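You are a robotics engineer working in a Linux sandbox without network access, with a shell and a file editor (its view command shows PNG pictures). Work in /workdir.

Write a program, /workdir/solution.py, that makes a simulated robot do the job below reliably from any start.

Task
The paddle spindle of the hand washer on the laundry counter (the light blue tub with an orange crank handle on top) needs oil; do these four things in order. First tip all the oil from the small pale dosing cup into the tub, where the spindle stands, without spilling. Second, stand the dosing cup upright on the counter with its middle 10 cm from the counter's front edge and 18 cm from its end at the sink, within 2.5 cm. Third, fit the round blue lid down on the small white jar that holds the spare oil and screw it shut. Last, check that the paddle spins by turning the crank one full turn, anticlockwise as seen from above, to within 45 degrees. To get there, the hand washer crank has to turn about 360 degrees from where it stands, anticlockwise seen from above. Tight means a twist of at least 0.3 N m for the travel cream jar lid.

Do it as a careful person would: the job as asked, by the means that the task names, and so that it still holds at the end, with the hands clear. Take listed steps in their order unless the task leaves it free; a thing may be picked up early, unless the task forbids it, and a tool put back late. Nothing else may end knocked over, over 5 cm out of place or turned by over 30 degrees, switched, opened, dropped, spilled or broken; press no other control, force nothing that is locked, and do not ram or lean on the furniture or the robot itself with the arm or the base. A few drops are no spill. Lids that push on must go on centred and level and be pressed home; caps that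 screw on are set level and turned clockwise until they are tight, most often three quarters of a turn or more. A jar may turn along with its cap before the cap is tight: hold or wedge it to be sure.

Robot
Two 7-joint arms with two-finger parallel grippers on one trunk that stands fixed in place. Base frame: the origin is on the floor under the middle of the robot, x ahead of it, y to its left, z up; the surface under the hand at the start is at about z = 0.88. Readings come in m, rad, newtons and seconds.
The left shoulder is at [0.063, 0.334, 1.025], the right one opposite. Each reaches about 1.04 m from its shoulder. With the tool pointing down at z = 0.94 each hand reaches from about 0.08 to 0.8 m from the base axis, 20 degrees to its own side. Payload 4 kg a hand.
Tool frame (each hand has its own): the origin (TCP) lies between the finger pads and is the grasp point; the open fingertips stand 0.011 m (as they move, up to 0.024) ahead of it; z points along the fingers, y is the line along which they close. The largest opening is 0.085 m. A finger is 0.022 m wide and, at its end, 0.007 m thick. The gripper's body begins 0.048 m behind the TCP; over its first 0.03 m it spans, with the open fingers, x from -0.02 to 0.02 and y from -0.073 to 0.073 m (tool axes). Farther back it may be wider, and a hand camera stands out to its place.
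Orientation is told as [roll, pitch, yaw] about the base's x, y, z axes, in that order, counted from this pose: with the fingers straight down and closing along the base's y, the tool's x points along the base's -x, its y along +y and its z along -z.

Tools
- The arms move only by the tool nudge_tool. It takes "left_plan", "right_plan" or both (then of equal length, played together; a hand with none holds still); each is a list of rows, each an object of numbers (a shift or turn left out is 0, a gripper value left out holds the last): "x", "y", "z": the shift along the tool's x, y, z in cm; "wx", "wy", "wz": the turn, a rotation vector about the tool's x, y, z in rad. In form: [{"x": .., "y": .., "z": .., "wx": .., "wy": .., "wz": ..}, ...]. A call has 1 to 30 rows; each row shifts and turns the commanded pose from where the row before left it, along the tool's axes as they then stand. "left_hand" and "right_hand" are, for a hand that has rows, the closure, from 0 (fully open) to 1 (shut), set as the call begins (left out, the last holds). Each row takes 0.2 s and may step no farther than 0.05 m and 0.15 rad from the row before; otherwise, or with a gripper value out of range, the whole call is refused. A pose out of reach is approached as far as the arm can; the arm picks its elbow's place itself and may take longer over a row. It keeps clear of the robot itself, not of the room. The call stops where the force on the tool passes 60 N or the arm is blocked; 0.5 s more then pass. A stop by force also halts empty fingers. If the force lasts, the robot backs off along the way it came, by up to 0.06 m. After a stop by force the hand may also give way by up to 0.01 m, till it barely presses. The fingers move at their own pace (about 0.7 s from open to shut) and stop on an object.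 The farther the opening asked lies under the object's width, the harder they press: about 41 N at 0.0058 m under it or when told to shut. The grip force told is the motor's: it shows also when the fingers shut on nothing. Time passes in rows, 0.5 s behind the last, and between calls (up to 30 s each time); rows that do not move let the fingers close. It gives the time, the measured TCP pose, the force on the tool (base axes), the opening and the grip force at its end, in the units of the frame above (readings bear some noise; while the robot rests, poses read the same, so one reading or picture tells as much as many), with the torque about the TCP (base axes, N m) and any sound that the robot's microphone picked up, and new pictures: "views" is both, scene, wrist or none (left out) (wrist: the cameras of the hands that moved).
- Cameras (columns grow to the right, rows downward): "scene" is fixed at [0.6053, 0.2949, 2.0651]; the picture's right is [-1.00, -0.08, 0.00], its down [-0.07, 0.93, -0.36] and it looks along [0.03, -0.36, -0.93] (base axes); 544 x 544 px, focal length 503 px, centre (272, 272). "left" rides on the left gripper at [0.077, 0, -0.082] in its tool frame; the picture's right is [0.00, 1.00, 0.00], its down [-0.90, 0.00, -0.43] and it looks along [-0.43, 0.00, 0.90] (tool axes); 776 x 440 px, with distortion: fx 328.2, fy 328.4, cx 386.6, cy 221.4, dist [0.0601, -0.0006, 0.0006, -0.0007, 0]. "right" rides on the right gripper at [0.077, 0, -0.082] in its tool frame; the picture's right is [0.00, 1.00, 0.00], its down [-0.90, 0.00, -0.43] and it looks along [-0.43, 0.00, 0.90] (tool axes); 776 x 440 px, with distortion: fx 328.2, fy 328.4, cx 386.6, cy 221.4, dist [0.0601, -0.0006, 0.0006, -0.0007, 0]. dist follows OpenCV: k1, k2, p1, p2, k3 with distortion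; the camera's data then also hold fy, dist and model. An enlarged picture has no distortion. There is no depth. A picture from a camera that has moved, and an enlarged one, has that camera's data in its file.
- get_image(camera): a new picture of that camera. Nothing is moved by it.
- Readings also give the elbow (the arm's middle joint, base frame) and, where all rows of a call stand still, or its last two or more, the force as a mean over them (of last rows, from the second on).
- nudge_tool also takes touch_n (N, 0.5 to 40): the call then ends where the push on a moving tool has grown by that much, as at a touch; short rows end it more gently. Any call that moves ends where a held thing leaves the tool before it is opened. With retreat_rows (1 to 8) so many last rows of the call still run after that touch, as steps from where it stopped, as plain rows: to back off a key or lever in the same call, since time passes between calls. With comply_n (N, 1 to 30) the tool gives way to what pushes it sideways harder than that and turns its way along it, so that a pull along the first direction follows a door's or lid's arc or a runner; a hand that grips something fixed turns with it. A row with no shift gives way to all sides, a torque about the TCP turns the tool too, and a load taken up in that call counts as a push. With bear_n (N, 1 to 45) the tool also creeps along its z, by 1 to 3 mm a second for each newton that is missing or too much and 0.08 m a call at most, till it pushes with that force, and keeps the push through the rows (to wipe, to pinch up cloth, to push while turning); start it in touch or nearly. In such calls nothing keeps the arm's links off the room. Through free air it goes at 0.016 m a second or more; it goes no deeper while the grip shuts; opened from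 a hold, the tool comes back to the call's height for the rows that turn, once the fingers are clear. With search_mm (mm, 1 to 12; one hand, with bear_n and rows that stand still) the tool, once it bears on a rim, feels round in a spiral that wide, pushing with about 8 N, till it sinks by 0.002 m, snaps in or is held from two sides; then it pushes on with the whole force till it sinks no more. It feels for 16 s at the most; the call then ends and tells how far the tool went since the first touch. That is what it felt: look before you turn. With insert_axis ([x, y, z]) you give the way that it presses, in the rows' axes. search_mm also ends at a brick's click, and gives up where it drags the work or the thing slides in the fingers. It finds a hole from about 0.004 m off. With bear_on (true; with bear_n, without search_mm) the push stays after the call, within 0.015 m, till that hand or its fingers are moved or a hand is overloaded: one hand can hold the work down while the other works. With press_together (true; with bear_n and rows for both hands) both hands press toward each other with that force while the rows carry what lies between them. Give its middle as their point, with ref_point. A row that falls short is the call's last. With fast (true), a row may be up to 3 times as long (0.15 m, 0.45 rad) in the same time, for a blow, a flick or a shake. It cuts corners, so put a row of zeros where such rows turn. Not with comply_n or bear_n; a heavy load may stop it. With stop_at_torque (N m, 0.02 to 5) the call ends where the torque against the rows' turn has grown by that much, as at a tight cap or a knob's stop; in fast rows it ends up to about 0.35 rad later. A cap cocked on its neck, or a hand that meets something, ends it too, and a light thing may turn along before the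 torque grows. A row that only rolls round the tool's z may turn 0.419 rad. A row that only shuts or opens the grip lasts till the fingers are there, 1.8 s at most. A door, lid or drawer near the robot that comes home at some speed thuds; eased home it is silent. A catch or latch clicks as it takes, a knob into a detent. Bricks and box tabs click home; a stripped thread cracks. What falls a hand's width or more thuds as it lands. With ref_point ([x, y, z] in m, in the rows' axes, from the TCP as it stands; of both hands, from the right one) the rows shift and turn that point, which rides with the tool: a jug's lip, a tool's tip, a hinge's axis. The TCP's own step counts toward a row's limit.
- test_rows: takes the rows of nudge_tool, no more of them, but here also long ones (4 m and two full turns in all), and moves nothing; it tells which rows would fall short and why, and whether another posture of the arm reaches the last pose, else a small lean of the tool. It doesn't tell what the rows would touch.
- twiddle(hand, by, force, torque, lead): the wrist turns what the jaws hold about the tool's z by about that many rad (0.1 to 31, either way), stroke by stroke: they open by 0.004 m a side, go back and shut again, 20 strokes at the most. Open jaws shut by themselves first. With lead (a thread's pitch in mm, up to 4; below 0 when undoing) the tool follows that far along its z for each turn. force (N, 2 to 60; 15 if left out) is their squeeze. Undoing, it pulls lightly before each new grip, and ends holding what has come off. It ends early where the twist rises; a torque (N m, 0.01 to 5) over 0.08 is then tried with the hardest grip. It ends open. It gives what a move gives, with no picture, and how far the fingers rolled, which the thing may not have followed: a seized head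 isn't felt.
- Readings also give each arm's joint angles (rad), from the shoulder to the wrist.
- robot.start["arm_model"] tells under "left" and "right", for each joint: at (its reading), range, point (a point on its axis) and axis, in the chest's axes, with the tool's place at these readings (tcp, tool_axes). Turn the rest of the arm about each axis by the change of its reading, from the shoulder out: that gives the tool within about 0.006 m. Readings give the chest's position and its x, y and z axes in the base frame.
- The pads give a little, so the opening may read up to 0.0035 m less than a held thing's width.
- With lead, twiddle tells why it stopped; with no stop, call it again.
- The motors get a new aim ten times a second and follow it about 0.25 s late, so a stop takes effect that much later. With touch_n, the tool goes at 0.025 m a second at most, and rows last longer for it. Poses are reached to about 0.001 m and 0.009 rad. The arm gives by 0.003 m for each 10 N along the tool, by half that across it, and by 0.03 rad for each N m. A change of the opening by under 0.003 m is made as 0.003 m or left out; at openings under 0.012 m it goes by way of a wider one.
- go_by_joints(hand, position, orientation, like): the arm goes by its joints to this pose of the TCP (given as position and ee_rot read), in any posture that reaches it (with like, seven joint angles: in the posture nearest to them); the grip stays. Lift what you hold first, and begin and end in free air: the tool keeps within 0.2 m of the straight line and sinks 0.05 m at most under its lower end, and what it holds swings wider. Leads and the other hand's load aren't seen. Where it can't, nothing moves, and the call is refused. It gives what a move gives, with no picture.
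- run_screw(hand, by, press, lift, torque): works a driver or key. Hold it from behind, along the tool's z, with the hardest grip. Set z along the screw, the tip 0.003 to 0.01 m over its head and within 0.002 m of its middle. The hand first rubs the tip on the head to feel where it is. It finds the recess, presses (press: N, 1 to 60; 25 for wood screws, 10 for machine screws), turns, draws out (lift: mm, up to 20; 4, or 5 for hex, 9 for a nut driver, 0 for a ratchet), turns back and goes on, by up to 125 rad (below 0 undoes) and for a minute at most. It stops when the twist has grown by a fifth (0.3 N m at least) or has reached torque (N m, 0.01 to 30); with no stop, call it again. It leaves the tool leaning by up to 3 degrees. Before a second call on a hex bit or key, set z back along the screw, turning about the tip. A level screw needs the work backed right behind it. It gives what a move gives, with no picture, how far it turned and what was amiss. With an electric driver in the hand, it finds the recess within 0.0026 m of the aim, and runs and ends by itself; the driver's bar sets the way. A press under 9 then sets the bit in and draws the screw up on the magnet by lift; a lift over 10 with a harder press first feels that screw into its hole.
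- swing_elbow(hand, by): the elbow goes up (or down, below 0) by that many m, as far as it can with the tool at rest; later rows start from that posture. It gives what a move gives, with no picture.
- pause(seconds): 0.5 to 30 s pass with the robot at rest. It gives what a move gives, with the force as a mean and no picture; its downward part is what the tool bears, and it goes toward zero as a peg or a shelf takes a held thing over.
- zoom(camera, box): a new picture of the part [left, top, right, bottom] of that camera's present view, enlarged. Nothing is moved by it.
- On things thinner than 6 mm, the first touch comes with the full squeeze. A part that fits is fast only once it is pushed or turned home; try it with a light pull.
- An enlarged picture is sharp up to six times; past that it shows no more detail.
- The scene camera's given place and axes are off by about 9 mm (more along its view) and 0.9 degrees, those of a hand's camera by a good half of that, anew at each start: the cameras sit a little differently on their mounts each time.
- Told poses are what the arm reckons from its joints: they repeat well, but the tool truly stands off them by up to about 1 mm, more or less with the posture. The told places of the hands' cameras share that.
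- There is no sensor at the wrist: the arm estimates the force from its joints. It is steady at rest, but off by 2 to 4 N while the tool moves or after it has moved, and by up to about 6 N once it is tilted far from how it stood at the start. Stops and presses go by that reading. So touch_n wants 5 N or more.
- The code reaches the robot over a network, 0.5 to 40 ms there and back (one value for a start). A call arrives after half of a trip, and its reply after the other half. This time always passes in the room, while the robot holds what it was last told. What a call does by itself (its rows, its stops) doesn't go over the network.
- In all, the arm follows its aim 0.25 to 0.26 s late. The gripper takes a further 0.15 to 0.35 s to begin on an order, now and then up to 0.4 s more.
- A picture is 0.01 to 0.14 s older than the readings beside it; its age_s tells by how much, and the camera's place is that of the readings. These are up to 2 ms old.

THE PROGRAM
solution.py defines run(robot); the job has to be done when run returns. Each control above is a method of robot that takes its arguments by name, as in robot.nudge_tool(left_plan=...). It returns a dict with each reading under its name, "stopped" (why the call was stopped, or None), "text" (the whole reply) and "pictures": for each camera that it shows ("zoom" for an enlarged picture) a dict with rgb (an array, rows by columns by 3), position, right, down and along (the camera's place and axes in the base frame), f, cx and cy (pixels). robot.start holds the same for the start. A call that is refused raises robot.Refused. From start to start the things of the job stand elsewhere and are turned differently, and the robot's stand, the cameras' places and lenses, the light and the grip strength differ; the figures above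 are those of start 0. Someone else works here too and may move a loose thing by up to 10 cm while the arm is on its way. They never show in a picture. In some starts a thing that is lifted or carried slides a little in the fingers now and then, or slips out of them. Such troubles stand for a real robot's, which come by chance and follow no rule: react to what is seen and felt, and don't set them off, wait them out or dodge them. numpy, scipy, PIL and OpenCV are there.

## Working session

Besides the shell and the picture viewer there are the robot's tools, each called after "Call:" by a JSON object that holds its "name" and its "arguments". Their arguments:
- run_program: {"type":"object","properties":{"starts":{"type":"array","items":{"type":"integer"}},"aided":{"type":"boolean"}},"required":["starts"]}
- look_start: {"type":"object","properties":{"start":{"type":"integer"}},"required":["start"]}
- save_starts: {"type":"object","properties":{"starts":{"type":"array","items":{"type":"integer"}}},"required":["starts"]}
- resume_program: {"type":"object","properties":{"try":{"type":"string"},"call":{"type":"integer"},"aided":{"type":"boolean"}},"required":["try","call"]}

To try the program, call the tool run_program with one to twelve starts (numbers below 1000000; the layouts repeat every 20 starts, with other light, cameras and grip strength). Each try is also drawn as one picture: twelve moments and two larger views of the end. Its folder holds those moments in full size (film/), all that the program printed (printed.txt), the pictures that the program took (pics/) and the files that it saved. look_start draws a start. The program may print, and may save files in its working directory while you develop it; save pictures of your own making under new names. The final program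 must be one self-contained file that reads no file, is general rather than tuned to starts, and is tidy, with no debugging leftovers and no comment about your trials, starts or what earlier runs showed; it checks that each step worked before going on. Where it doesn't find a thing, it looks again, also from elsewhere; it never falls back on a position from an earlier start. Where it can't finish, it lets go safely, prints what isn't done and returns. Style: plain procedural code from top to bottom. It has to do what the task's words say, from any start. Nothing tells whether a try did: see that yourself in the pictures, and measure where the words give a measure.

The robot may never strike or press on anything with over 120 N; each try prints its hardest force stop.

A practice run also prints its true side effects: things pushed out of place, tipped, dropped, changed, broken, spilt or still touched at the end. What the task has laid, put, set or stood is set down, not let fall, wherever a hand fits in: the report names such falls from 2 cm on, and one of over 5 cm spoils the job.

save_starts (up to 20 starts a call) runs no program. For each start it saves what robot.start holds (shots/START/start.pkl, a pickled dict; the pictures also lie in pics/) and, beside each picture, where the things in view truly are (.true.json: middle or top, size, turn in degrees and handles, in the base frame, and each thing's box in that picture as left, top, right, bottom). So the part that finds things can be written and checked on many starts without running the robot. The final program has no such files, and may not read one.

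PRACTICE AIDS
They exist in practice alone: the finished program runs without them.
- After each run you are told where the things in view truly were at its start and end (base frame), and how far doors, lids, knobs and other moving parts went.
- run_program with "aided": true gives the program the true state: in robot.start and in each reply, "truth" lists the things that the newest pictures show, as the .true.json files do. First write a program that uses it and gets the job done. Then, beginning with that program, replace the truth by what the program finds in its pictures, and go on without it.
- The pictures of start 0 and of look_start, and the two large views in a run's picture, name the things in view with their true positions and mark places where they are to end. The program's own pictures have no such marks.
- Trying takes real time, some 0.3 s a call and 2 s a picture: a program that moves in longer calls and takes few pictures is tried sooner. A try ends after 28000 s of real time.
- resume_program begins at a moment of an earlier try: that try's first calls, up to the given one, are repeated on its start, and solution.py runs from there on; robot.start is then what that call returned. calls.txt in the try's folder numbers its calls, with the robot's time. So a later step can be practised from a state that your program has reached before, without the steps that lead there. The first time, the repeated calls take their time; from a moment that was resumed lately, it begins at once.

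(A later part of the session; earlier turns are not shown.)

```bash
cd /workdir; md5sum solution.py dev/main.py dev/main_v7.py; wc -l solution.py; ls runs | tail -15; cat dev/wrap.py
```

```text
8daa49b1f7a360e72b8a9a38071c8b27  solution.py
8daa49b1f7a360e72b8a9a38071c8b27  dev/main.py
8daa49b1f7a360e72b8a9a38071c8b27  dev/main_v7.py
942 solution.py
079_start237
080_start237
081_start237
082_start237
083_start250
083_start251
083_start252
083_start253
083_start254
083_start255
083_start256
083_start257
083_start258
083_start259
084_start257

# ================= development wrapper
import json as _json, inspect as _inspect, time as _time
_LOG = open("log.txt", "w"); _TRUTH = open("truth.jsonl", "w"); _T = {}; _CALLS = open("calls.jsonl", "w")
np.set_printoptions(precision=4, suppress=True, linewidth=200)
def _log(*a): print(*a, file=_LOG, flush=True)
_STEPS = ("survey", "search", "look_at_washer", "take", "take_off_cloth", "pin_cloth", "draw_cup", "set_down", "pour_oil", "washer_moved", "tip_cup", "stand_cup", "start_lid", "tighten_lid", "close_jar", "turn_crank", "let_go", "straighten", "experiment")
def _where():
    for f in _inspect.stack(0):
        if f.function in _STEPS: return f"{f.function}:{f.lineno}"
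    return "?"
class _Robot:
    def __init__(self, robot): self._r = robot; self.start = robot.start; self.Refused = robot.Refused; self.n = 0; self._rec(robot.start, "start")
    def _rec(self, r, tag):
        for t in r.get("truth") or []:
            old = _T.get(t["name"])
            if old and "centre" in t and t["name"] not in ("hand washer crank",) and np.linalg.norm(np.array(t["centre"]) - old["centre"]) > 0.006: _log("   MOVED", t["name"], old["centre"], "->", t["centre"], t.get("tilt"))
            _T[t["name"]] = t
        if r.get("pictures"):
            _TRUTH.write(_json.dumps(dict(tag=tag, time=r.get("time"), truth=r.get("truth"), cams={k: list(map(float, v["position"])) for k, v in r["pictures"].items()},
                hands={h: [r[h + "_position"], r[h + "_ee_rot"], r[h + "_width"]] for h in ("left", "right")})) + "\n"); _TRUTH.flush()
    def __getattr__(self, name):
        def call(**kw):
            r = getattr(self._r, name)(**kw); self.n += 1; tag = _where()
            if name in ("get_image", "zoom"): return r
            if name == "test_rows": _log(self.n, tag, "test_rows", r["text"][:150].replace("\n", " ")); return r
            _CALLS.write(_json.dumps(dict(name=name, tag=tag, kw=kw, r={k: v for k, v in r.items() if k not in ("pictures", "truth", "text")}), default=lambda a: np.asarray(a).tolist()) + "\n"); _CALLS.flush()
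            ex = " | ".join(l for l in r["text"].split("\n") if not l.startswith(("time", "left_", "right_", "chest")) and "joints allow" not in l)
            opts = {k: (len(v) if k.endswith("plan") else np.round(v, 3).tolist() if not isinstance(v, str) else v) for k, v in kw.items()}
            for h in ("left", "right"):
                if h + "_plan" in kw or name != "nudge_tool":
                    _log(self.n, tag, h[0], f"t{r['time']}", r[h + "_position"], "q", str(np.round(r[h + "_joint angles"], 1).tolist()).replace(" ", ""), "F", r[h + "_ft_force"], "M", r[h + "_moment"], "w", r[h + "_width"], r[h + "_finger_force"], str(opts).replace("'", "").replace("_plan", ""), ex[:160])
            self._rec(r, tag.split(":")[0])
            return r
        return call
_NAME = {"cup": "dosing cup", "jar": "travel cream jar", "lid": "travel cream jar lid", "tub": "hand washer crank"}
def _err(kind, p):
    t = _T.get(_NAME.get(kind))
    return "" if t is None or p is None else "ERR " + str(np.round((p[:2] - t.get("pivot", t["centre"])[:2]) * 1000, 1))
def _spy(name, fmt):
    f = globals()[name]
    def g(*a, **k):
        t0 = _time.time(); r = f(*a, **k)
        try: _log("  >", name, fmt(a, r), f"{_time.time() - t0:.1f}s")
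        except Exception as e: _log("  >", name, "spy failed", e)
        return r
    globals()[name] = g
_spy("find_ring", lambda a, r: f"{a[1]} {r} {_err(a[1], r)}")
_spy("fit_ring", lambda a, r: f"{a[1]} {r[0]} r {r[1]:.4f} fit {r[2]:.2f} {_err(a[1], r[0])}")
_spy("calibrate", lambda a, r: f"{r} {MOUNT}")
_spy("tie_points", lambda a, r: len(r))
_spy("find_cloth", lambda a, r: r)
_spy("held_lid", lambda a, r: r)
_spy("oil_in_cup", lambda a, r: r)
_spy("free_grip", lambda a, r: f"{r[0]:.0f} off {r[0] - bearing(SHOULDER[a[0]], a[1]):.0f} lean {r[1]} clear {clearance(HAND, a[1], aim(*r, a[3]), a[5]):.3f}")
_spy("plan_pour", lambda a, r: [round(float(p[2]), 2) for p, _ in r[::2]])
def _washer(a, r):
    k = _T.get("hand washer crank")
    return f"{r} crank {PLACE.get('crank')} bridge {PLACE.get('bridge')} " + (f"TRUE {bearing(k['pivot'], k['handles'][0]) % 360:.0f} {(_T['hand washer']['yaw'] + 90) % 360}" if k else "")
_spy("find_washer", _washer)
_spy("find_counter", lambda a, r: f"{r} {PLACE.get('corner')} {PLACE.get('inward')} " + (f"TRUE {np.array(_T['laundry counter']['top'][:2]) - [.148, .75]}" if "laundry counter" in _T else ""))
def _truth(robot, cam="scene"):
    return {t["name"]: t for t in robot.get_image(camera=cam)["truth"]}
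_run = run
def run(robot):
    robot = _Robot(robot)
    try: (experiment if "experiment" in globals() else _run)(robot)
    except Exception:
        import traceback; t = traceback.format_exc(); _log(t); print("CRASH", t.strip().split("\n")[-1])
```

```bash
cd /workdir; sed -n 1,420p solution.py
```

```text
"""Oils the hand washer, stands the dosing cup, screws the jar shut and turns the crank once.

The left hand carries the cup and the lid; the right hand holds the jar and turns the crank.
Everything is found with the hand cameras. Lengths are in m, angles in degrees.
"""
import itertools

import cv2
import numpy as np
from scipy.ndimage import gaussian_filter1d
from scipy.optimize import least_squares
from scipy.signal import fftconvolve, find_peaks
from scipy.spatial.transform import Rotation

UP = np.array([0.0, 0.0, 1.0])
COUNTER = 0.88
SHOULDER = {"left": np.array([0.063, 0.334, 1.025]), "right": np.array([0.063, -0.334, 1.025])}
HAND_LENGTH = 0.3095  # from the wrist's middle to the TCP
CRANK_RADIUS = 0.063
SEATED_LID = 0.931

# Round things: height of the top, outer and inner radius there, least score that counts as found.
RIMS = {"cup": (0.935, 0.028, 0.0252, 0.42), "jar": (0.927, 0.026, 0.0218, 0.42),
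        "lid": (0.892, 0.0283, None, 0.6), "tub": (1.04, 0.1295, 0.1262, 0.27)}
# How the left hand takes them: height of the TCP, leans in order of liking, roll, opening before.
GRASPS = {"cup": (0.910, (55, 45, 38), 0, 0.085), "lid": (0.902, (0,), -126, 0.075)}
# The hand and the wrist as balls (x, y, z, radius) in the tool frame.
HAND = np.array(
    [[0, side * y, z, r] for side in (-1, 1)
     for y, z, r in ((0.036, 0.006, 0.014), (0.042, -0.018, 0.017), (0.052, -0.042, 0.021), (0.048, -0.07, 0.024))]
    + [[0, 0, -0.075, 0.027], [-0.038, 0, -0.095, 0.027], [0.081, 0, -0.094, 0.023]]
    + [[0.055, 0.025, -0.15, 0.025], [0.055, -0.025, -0.15, 0.025], [0, 0, -0.29, 0.06]]
    + [[0, 0, -z, 0.04] for z in (0.125, 0.155, 0.185, 0.215, 0.245)])
# Places to look from, for the left and the right hand: x, y, z, heading, lean, roll.
SURVEY = [((0.40, 0.20, 1.22, 0, 0, 90), (0.36, -0.20, 1.25, 0, 0, -90)),
          ((0.52, 0.18, 1.15, -20, 0, 0), (0.45, -0.18, 1.25, 20, 0, 0)),
          ((0.40, 0.24, 1.12, -10, 25, 0), (0.40, -0.12, 1.25, 35, 25, 0)),
          ((0.46, 0.10, 1.22, -30, 50, 0), (0.46, -0.27, 1.28, 10, 40, 0)),
          ((0.38, 0.34, 1.20, 0, 20, 0), (0.30, -0.30, 1.20, 0, 20, 0))]
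SECOND_SURVEY = [((0.50, 0.36, 1.25, 0, 30, 0), (0.40, 0.02, 1.25, 40, 10, 0)),
                 ((0.40, 0.05, 1.25, -35, 20, 0), (0.50, -0.32, 1.33, 0, 35, 0)),
                 ((0.32, 0.20, 1.22, -20, 15, 0), (0.36, -0.42, 1.22, 0, 10, 0))]
LOOKOUTS = [(0.38, -0.14), (0.52, -0.04), (0.36, 0.10), (0.52, 0.22), (0.36, 0.34)]
REST = {"left": (0.50, 0.42, 1.16, 10, 0, -45), "right": (0.45, -0.50, 1.25, 40, 50, 0)}
# Postures as a pose in free air and its joint angles: the plain one, and one with the wrist bent back for low grips.
PLAIN = {"left": ((0.58, 0.10, 1.24, -25, 25, 0), [0.4, 0.3, 0, 1.0, 0, 1.4, 0]),
         "right": ((0.58, -0.28, 1.28, 6, 30, 0), [0.1, 0.2, 0, 1.1, 0, 1.3, 0])}
BENT_BACK = {"left": ((0.63, 0.09, 1.43, -23, 94, 0), [0.4, 0, 0, 1.7, 0, -0.2, 0]),
             "right": ((0.68, -0.27, 1.43, 6, 94, 0), [0.1, 0, 0, 1.7, 0, -0.2, 0])}

NOW = {}    # the newest readings
MOUNT = {}  # each camera's offset from its TCP and its turn, in the camera's told axes
PLACE = {}  # where the things were last seen
HELD = {}   # what the left hand carries, and the lean of its grip


class Stuck(Exception):
    """A step can't be finished."""


class Slipped(Stuck):
    """The carried thing has left the fingers."""


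# ---------------------------------------------------------------- geometry

def pose(hand):
    turn = Rotation.from_euler("xyz", NOW[hand + "_ee_rot"]).as_matrix()
    return np.array(NOW[hand + "_position"]), turn @ np.diag([-1.0, 1.0, -1.0])


def aim(heading, lean=0.0, roll=0.0):
    """Tool axes with the fingers leaning from straight down toward a heading, the camera on top."""
    return Rotation.from_euler("ZYZ", [heading, 180 - lean, 180 + roll], degrees=True).as_matrix()


def station(x, y, z, heading, lean, roll):
    return np.array([x, y, z]), aim(heading, lean, roll)


def way(heading):
    angle = np.radians(heading)
    return np.stack([np.cos(angle), np.sin(angle), 0 * angle], axis=-1)


def bearing(a, b):
    return np.degrees(np.arctan2(b[1] - a[1], b[0] - a[0]))


def at(p, z):
    return np.array([p[0], p[1], z])


def apart(a, b):
    return np.hypot(a[0] - b[0], a[1] - b[1])


def swung(p, R, centre, angle):
    """The pose turned anticlockwise about the upright axis through a centre."""
    turn = Rotation.from_euler("z", angle, degrees=True).as_matrix()
    return centre + turn @ (p - centre), turn @ R


def subdivide(poses, step=0.04, turn=0.13):
    fine = [poses[0]]
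    for (p0, R0), (p1, R1) in zip(poses, poses[1:]):
        w = Rotation.from_matrix(R0.T @ R1).as_rotvec()
        n = int(max(np.linalg.norm(p1 - p0) / step, np.linalg.norm(w) / turn)) + 1
        fine += [(p0 + (p1 - p0) * i / n, R0 @ Rotation.from_rotvec(w * i / n).as_matrix()) for i in range(1, n + 1)]
    return fine


# ---------------------------------------------------------------- planning

def washer_top():
    """Bridge, crank and handle as upright cylinders (x, y, radius, top)."""
    tub, bridge, crank = PLACE["tub"][:2], way(PLACE["bridge"])[:2], way(PLACE["crank"])[:2]
    return np.array([[*(tub + s * bridge), 0.02, 1.082] for s in np.arange(0, 0.13, 0.015)]
                    + [[*(tub + s * crank), 0.017, 1.098] for s in np.arange(0, 0.07, 0.015)]
                    + [[*(tub + CRANK_RADIUS * crank), 0.013, 1.15]])


def obstacles(*without):
    """The washer, the small things, the robot's trunk and the window sill as upright cylinders."""
    sill = PLACE["corner"] + 10.55 * way(PLACE["inward"])
    posts = [[*PLACE[kind][:2], RIMS[kind][1], PLACE[kind][2]] for kind in RIMS if kind not in (*without, *HELD)]
    return np.vstack([washer_top(), posts, [-0.06, 0, 0.08, 2.0], [*sill[:2], 10, 1.235]])


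def clearance(balls, p, R, posts):
    centres = p + balls[:, :3] @ R.T
    beside = np.linalg.norm(centres[:, None, :2] - posts[:, :2], axis=2) - posts[:, 2]
    above = centres[:, None, 2] - posts[:, 3]
    return (np.hypot(beside.clip(0), above.clip(0)) - balls[:, 3:]).min()


def wrist(p, R):
    return p - HAND_LENGTH * R[:, 2]


def stretch(hand, p, R):
    return np.linalg.norm(wrist(p, R) - SHOULDER[hand])


def free_grip(hand, tcp, leans, roll, room, posts):
    """Heading and lean of a grip that is clear of the obstacles and leaves the wrist some room from the shoulder.

    A grip from the side keeps the wrist bent, as a straight one flips over on the way.
    """
    outward = bearing(SHOULDER[hand], tcp)
    choices = []
    for off, lean in itertools.product(range(-100, 101, 5), leans):
        R = aim(outward + off, lean, roll)
        cramped = max(0, room - apart(wrist(tcp, R), SHOULDER[hand]))
        short = max(0, stretch(hand, tcp + 0.06 * UP, R) - 0.72, cramped - 0.06)
        tight = max(0, 0.035 - clearance(HAND, tcp, R, posts))
        if abs(roll - off) < 160 and (lean == 0 or abs(off) >= 30 or hand == "right"):
            cost = abs(off) + 2 * abs(lean - leans[0]) + 1500 * cramped + 20000 * short + 4000 * tight
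            choices.append((cost, outward + off, lean))
    return min(choices)[1:]


def tipping_path(spot, heading, side, posts):
    """Poses that tip the held cup to one side with its lip over a spot, as low as the washer allows."""
    lean = HELD["cup"]
    axis = aim(0, lean).T @ UP
    rim = (RIMS["cup"][0] - GRASPS["cup"][0]) * axis
    balls = np.vstack([HAND, [*(rim - 0.012 * axis), 0.03], [*(rim - 0.04 * axis), 0.027]])
    poses, heights = [], []
    for share in np.linspace(0, 1, 11):
        R = aim(heading, lean + share * (121 - 1.6 * lean), side * share * 137)
        mouth = R @ axis
        lip = mouth * mouth[2] - UP + max(0, 0.5 - 2 * share) * side * way(heading - 90)
        p = spot - R @ rim - RIMS["cup"][2] * lip / np.linalg.norm(lip)
        poses.append((p, R))
        clear = (z for z in np.arange(1.09, 1.3, 0.01) if clearance(balls, p + z * UP, R, posts) > 0.018)
        heights.append(next(clear, 1.3))
    return [(p + max(heights[max(0, i - 1):i + 2]) * UP, R) for i, (p, R) in enumerate(poses)]


def plan_pour():
    """The lowest tipping path whose stream misses the bridge, the crank and the tub's wall."""
    tub, top, posts = at(PLACE["tub"], 0), washer_top(), obstacles()
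    best, least = None, np.inf
    for angle, off, side in itertools.product(range(0, 360, 15), (30, 20), (-1, 1)):
        spot = tub + 0.06 * way(angle)
        heading = bearing(SHOULDER["left"], spot) + side * off
        gap = min(min(0.11 - apart(p, tub), (apart(p, top.T) - top[:, 2]).min())
                  for p in (spot, spot + 0.02 * side * way(heading - 90)))
        if gap < 0.025:
            continue
        path = tipping_path(spot, heading, side, posts)
        beyond = max(0, max(stretch("left", p, R) for p, R in path) - 0.70)
        cost = np.mean([p[2] for p, _ in path[4:9]]) - 2 * min(gap, 0.04) - 0.001 * off + 10 * beyond
        if cost < least:
            best, least = path, cost
    return best


# ---------------------------------------------------------------- moving

def send(robot, **arguments):
    """One call of the arms; tells why it was stopped, if it was."""
    NOW.update(robot.nudge_tool(**arguments))
    if HELD and (NOW["left_width"] < 0.035 or "left the tool" in str(NOW["stopped"])):
        kind, _ = HELD.popitem()
        PLACE[kind] = at(NOW["left_position"], RIMS[kind][0])
        raise Slipped(f"the {kind} slipped out of the fingers")
    return NOW["stopped"]


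def move(robot, paths, step=0.04, turn=0.13, **options):
    """Takes each hand through its poses; tells why it was stopped, if it was."""
    plans = {}
    for hand, poses in paths.items():
        fine = subdivide([pose(hand), *poses], step, turn)
        rows = [(*(100 * R0.T @ (p1 - p0)), *Rotation.from_matrix(R0.T @ R1).as_rotvec())
                for (p0, R0), (p1, R1) in zip(fine, fine[1:])]
        plans[hand + "_plan"] = [dict(zip(("x", "y", "z", "wx", "wy", "wz"), map(float, row))) for row in rows]
    length = max(map(len, plans.values()))
    for first in range(0, length, 30):
        part = {name: (rows + [{}] * (length - len(rows)))[first:first + 30] for name, rows in plans.items()}
        if send(robot, **part, **options):
            break
    return NOW["stopped"]


def go(robot, hand, poses, step=0.04, turn=0.13):
    """A move through free air that has to arrive."""
    for _ in range(3):
        if move(robot, {hand: poses}, step, turn):
            raise Stuck(f"the {hand} arm was stopped: {NOW['stopped']}")
        poses = poses[-1:]
        p, R = pose(hand)
        if np.linalg.norm(p - poses[0][0]) < 0.004 and Rotation.from_matrix(R.T @ poses[0][1]).magnitude() < 0.05:
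            return
    raise Stuck(f"the {hand} arm doesn't reach {np.round(poses[0][0], 2)}")


def arc(hand, start, end):
    """Poses from one to another on which the wrist goes round the shoulder instead of cutting close by it."""
    turn = Rotation.from_matrix(start[1].T @ end[1]).as_rotvec()
    first, last = (at(wrist(*each) - SHOULDER[hand], 0) for each in (start, end))
    poses = []
    for share in np.linspace(0, 1, 7):
        R = start[1] @ Rotation.from_rotvec(share * turn).as_matrix()
        out = first + share * (last - first)
        out *= np.interp(share, (0, 1), np.linalg.norm([first, last], axis=1)) / np.linalg.norm(out)
        height = start[0][2] + share * (end[0][2] - start[0][2])
        poses.append((at(SHOULDER[hand] + out + HAND_LENGTH * R[:, 2], height), R))
    return poses


def crossing(hand, p, R, lowest=0.99):
    """The way to a pose: up as far as the things on the counter ask, across and down."""
    p0, R0 = pose(hand)
    posts = obstacles()
    balls, posts = np.vstack([HAND, [0, 0, 0, 0.04]]), posts[posts[:, 3] < 1.2]
    ends = (at(p0, max(p0[2], lowest)), R0), (p, R)
    needed = min(0.015, *(clearance(balls, *each, posts) - 0.002 for each in ends))
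    for floor in lowest + np.arange(0, 0.25, 0.02):
        poses = arc(hand, (at(p0, max(p0[2], floor)), R0), (at(p, max(p[2], floor)), R))
        if all(clearance(balls, *each, posts) > needed for each in subdivide(poses)):
            break
    return poses + [(p, R)]


def travel(robot, hand, p, R, lowest=0.99, step=0.04):
    go(robot, hand, crossing(hand, p, R, lowest), step)


def by_joints(robot, hand, posture):
    """Takes up a posture; tells whether the arm found a way to it."""
    place, joints = posture[hand]
    p, R = station(*place)
    turn = Rotation.from_matrix(R @ np.diag([-1.0, 1.0, -1.0])).as_euler("xyz")
    try:
        NOW.update(robot.go_by_joints(hand=hand, position=p.tolist(), orientation=turn.tolist(), like=joints))
    except robot.Refused:
        return False
    return True


def straighten(robot, hand, posture=PLAIN):
    """Long moves let the elbow sink and wind the wrist up; this brings the arm into a known posture."""
    for _ in range(2):
        nearest = BENT_BACK if NOW[hand + "_joint angles"][5] < 0 else PLAIN
        move(robot, {hand: crossing(hand, *station(*nearest[hand][0]))})
        if NOW["stopped"] or pose(hand)[0][2] < 1.2:
            raise Stuck(f"the {hand} arm doesn't get clear of the counter")
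        if by_joints(robot, hand, nearest) and (nearest is posture or by_joints(robot, hand, posture)):
            return


def rise(robot, hand, by):
    p, R = pose(hand)
    go(robot, hand, [(p + by * UP, R)], step=0.02)


def back_off(robot, hand, by):
    p, R = pose(hand)
    go(robot, hand, [(p - by * R[:, 2], R)], step=0.02)


def grip(robot, hand, width):
    """Sets the opening and tells what it then reads."""
    send(robot, **{hand + "_plan": [{}], hand + "_hand": 1 - width / 0.085})
    return NOW[hand + "_width"]


def release(robot, width):
    HELD.clear()
    grip(robot, "left", width)


# ---------------------------------------------------------------- seeing

def view_of(hand):
    picture = NOW["pictures"][hand]
    axes = np.column_stack([picture["right"], picture["down"], picture["along"]])
    return dict(picture, hand=hand, tcp=pose(hand)[0], axes=axes, rgb=picture["rgb"].astype(np.float32))


def look(robot, *hands):
    send(robot, **{hand + "_plan": [{}] for hand in hands}, views="wrist")
    return [view_of(hand) for hand in hands]


def camera(view, mounts=MOUNT):
    mount = mounts[view["hand"]]
    return view["tcp"] + view["axes"] @ mount[:3], view["axes"] @ Rotation.from_rotvec(mount[3:]).as_matrix()


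def sample(view, points):
    """The colours that a view shows at a table of points, and which of them it sees beside its fingers."""
    origin, axes = camera(view)
    x, y, z = np.moveaxis(((points - origin) @ axes).astype(np.float32), -1, 0)
    ray = (x + 1j * y) / z.clip(1e-3)
    r2 = (ray.real ** 2 + ray.imag ** 2).clip(0, 4)
    k1, k2, p1, p2 = map(float, view["dist"][:4])
    ray = ray * (1 + k1 * r2 + k2 * r2 ** 2 + ray * (p2 - 1j * p1)) + 2 * r2 * (p2 + 1j * p1)
    u = (view["cx"] - 0.5 + view["f"] * ray.real).clip(-9, 9999).astype(np.float32)
    v = (view["cy"] - 0.5 + view["fy"] * ray.imag).clip(-9, 9999).astype(np.float32)
    height, width = view["rgb"].shape[:2]
    aside = abs(u - view["cx"])
    fingers = (aside > 105) & (v > view["cy"] + 35 + 0.45 * (aside - 140).clip(0))
    seen = (r2 < 4) & (u > 1) & (u < width - 2) & (v > 1) & (v < height - 10) & ~fingers
    return cv2.remap(view["rgb"], u, v, cv2.INTER_LINEAR, borderMode=cv2.BORDER_REPLICATE), seen


def grid(low, high, z, step):
    x, y = np.meshgrid(np.arange(low[0], high[0], step), np.arange(low[1], high[1], step), indexing="ij")
    return np.dstack([x, y, np.full_like(x, z)])


def tie_points(views, height, step=0.002, half=8, reach=9):
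    """Spots on the counter that two views both show: the views' numbers and where each puts the spot."""
    points = grid((0.2, -0.45), (0.8, 0.7), height, step)
    plans, usable, ties = [], [], []
    for view in views:
        rgb, seen = sample(view, points)
        plans.append(cv2.GaussianBlur(rgb.mean(2), (0, 0), 0.8))
        usable.append(cv2.erode(seen.astype(np.uint8), np.ones((19, 19))))
    wide = half + reach
    for i, j in itertools.combinations(range(len(views)), 2):
        shared = np.pad((usable[i] & usable[j])[wide:-wide, wide:-wide], wide)
        corners = cv2.goodFeaturesToTrack(plans[i], 80, 0.02, 7, mask=shared, blockSize=7)
        for c, r in [] if corners is None else corners[:, 0].astype(int):
            match = cv2.matchTemplate(plans[j][r - wide:r + wide + 1, c - wide:c + wide + 1],
                                      plans[i][r - half:r + half + 1, c - half:c + half + 1], cv2.TM_CCOEFF_NORMED)
            a, b = np.unravel_index(match.argmax(), match.shape)
            if match[a, b] < 0.93 or min(a, b) == 0 or max(a, b) == 2 * reach:
                continue
            m = match[a - 1:a + 2, b - 1:b + 2]
            skew = (m[0, 2] + m[2, 0] - m[0, 0] - m[2, 2]) / 4
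            bend = np.array([[2 * m[1, 1] - m[0, 1] - m[2, 1], skew], [skew, 2 * m[1, 1] - m[1, 0] - m[1, 2]]])
            if np.linalg.eigvalsh(bend)[0] > 0.01:
                shift = np.linalg.solve(2 * bend, [m[2, 1] - m[0, 1], m[1, 2] - m[1, 0]]) + [a - reach, b - reach]
                ties.append((i, j, points[r, c], points[r, c] + at(shift * step, 0)))
    return ties


def calibrate(views):
    """Corrects the cameras' mounts so that the views agree on the flat things on the counter."""
    height = COUNTER + 0.003
    ties = tie_points(views, height)
    if len(ties) < 60:
        return False
    first, second, spot_first, spot_second = map(np.array, zip(*ties))
    origins, axes = map(np.array, zip(*map(camera, views)))
    rays = [(n, np.einsum("nji,nj->ni", axes[n], spot - origins[n]))
            for n, spot in ((first, spot_first), (second, spot_second))]
    told = np.r_[MOUNT["left"], MOUNT["right"]]

    def misfit(x):
        origins, axes = map(np.array, zip(*(camera(view, {"left": x[:6], "right": x[6:]}) for view in views)))
        slants, spots = [], []
        for n, ray in rays:
            dx, dy, dz = np.einsum("nij,nj->in", axes[n], ray)
            slants.append((dx + 1j * dy) / -dz)
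            spots.append(origins[n, 0] + 1j * origins[n, 1] + slants[-1] * (origins[n, 2] - height))
        parallax = slants[0] - slants[1]
        gap = (spots[0] - spots[1]) * abs(parallax) / parallax
        return np.r_[gap.imag / 0.0003, gap.real / np.hypot(0.0003, 0.001 * abs(parallax)),
                     (x - told) / np.tile(np.repeat([0.006, 0.012], 3), 2)]

    x = told
    for loss in ("soft_l1", "cauchy"):
        x = least_squares(misfit, x, loss=loss, x_scale=0.003).x
    MOUNT.update(left=x[:6], right=x[6:])
    return True


def shade(kind, rgb):
    """A value that is high on a thing's top: blueness for the lid, brightness for the pale rims."""
    return (rgb[..., 2] - rgb[..., 0]) / 128 if kind == "lid" else np.log(rgb.mean(-1) + 20)


def find_ring(views, kind, near=None, reach=0.12, top=None):
    """The place where the views show a thing's round top best, or None."""
```

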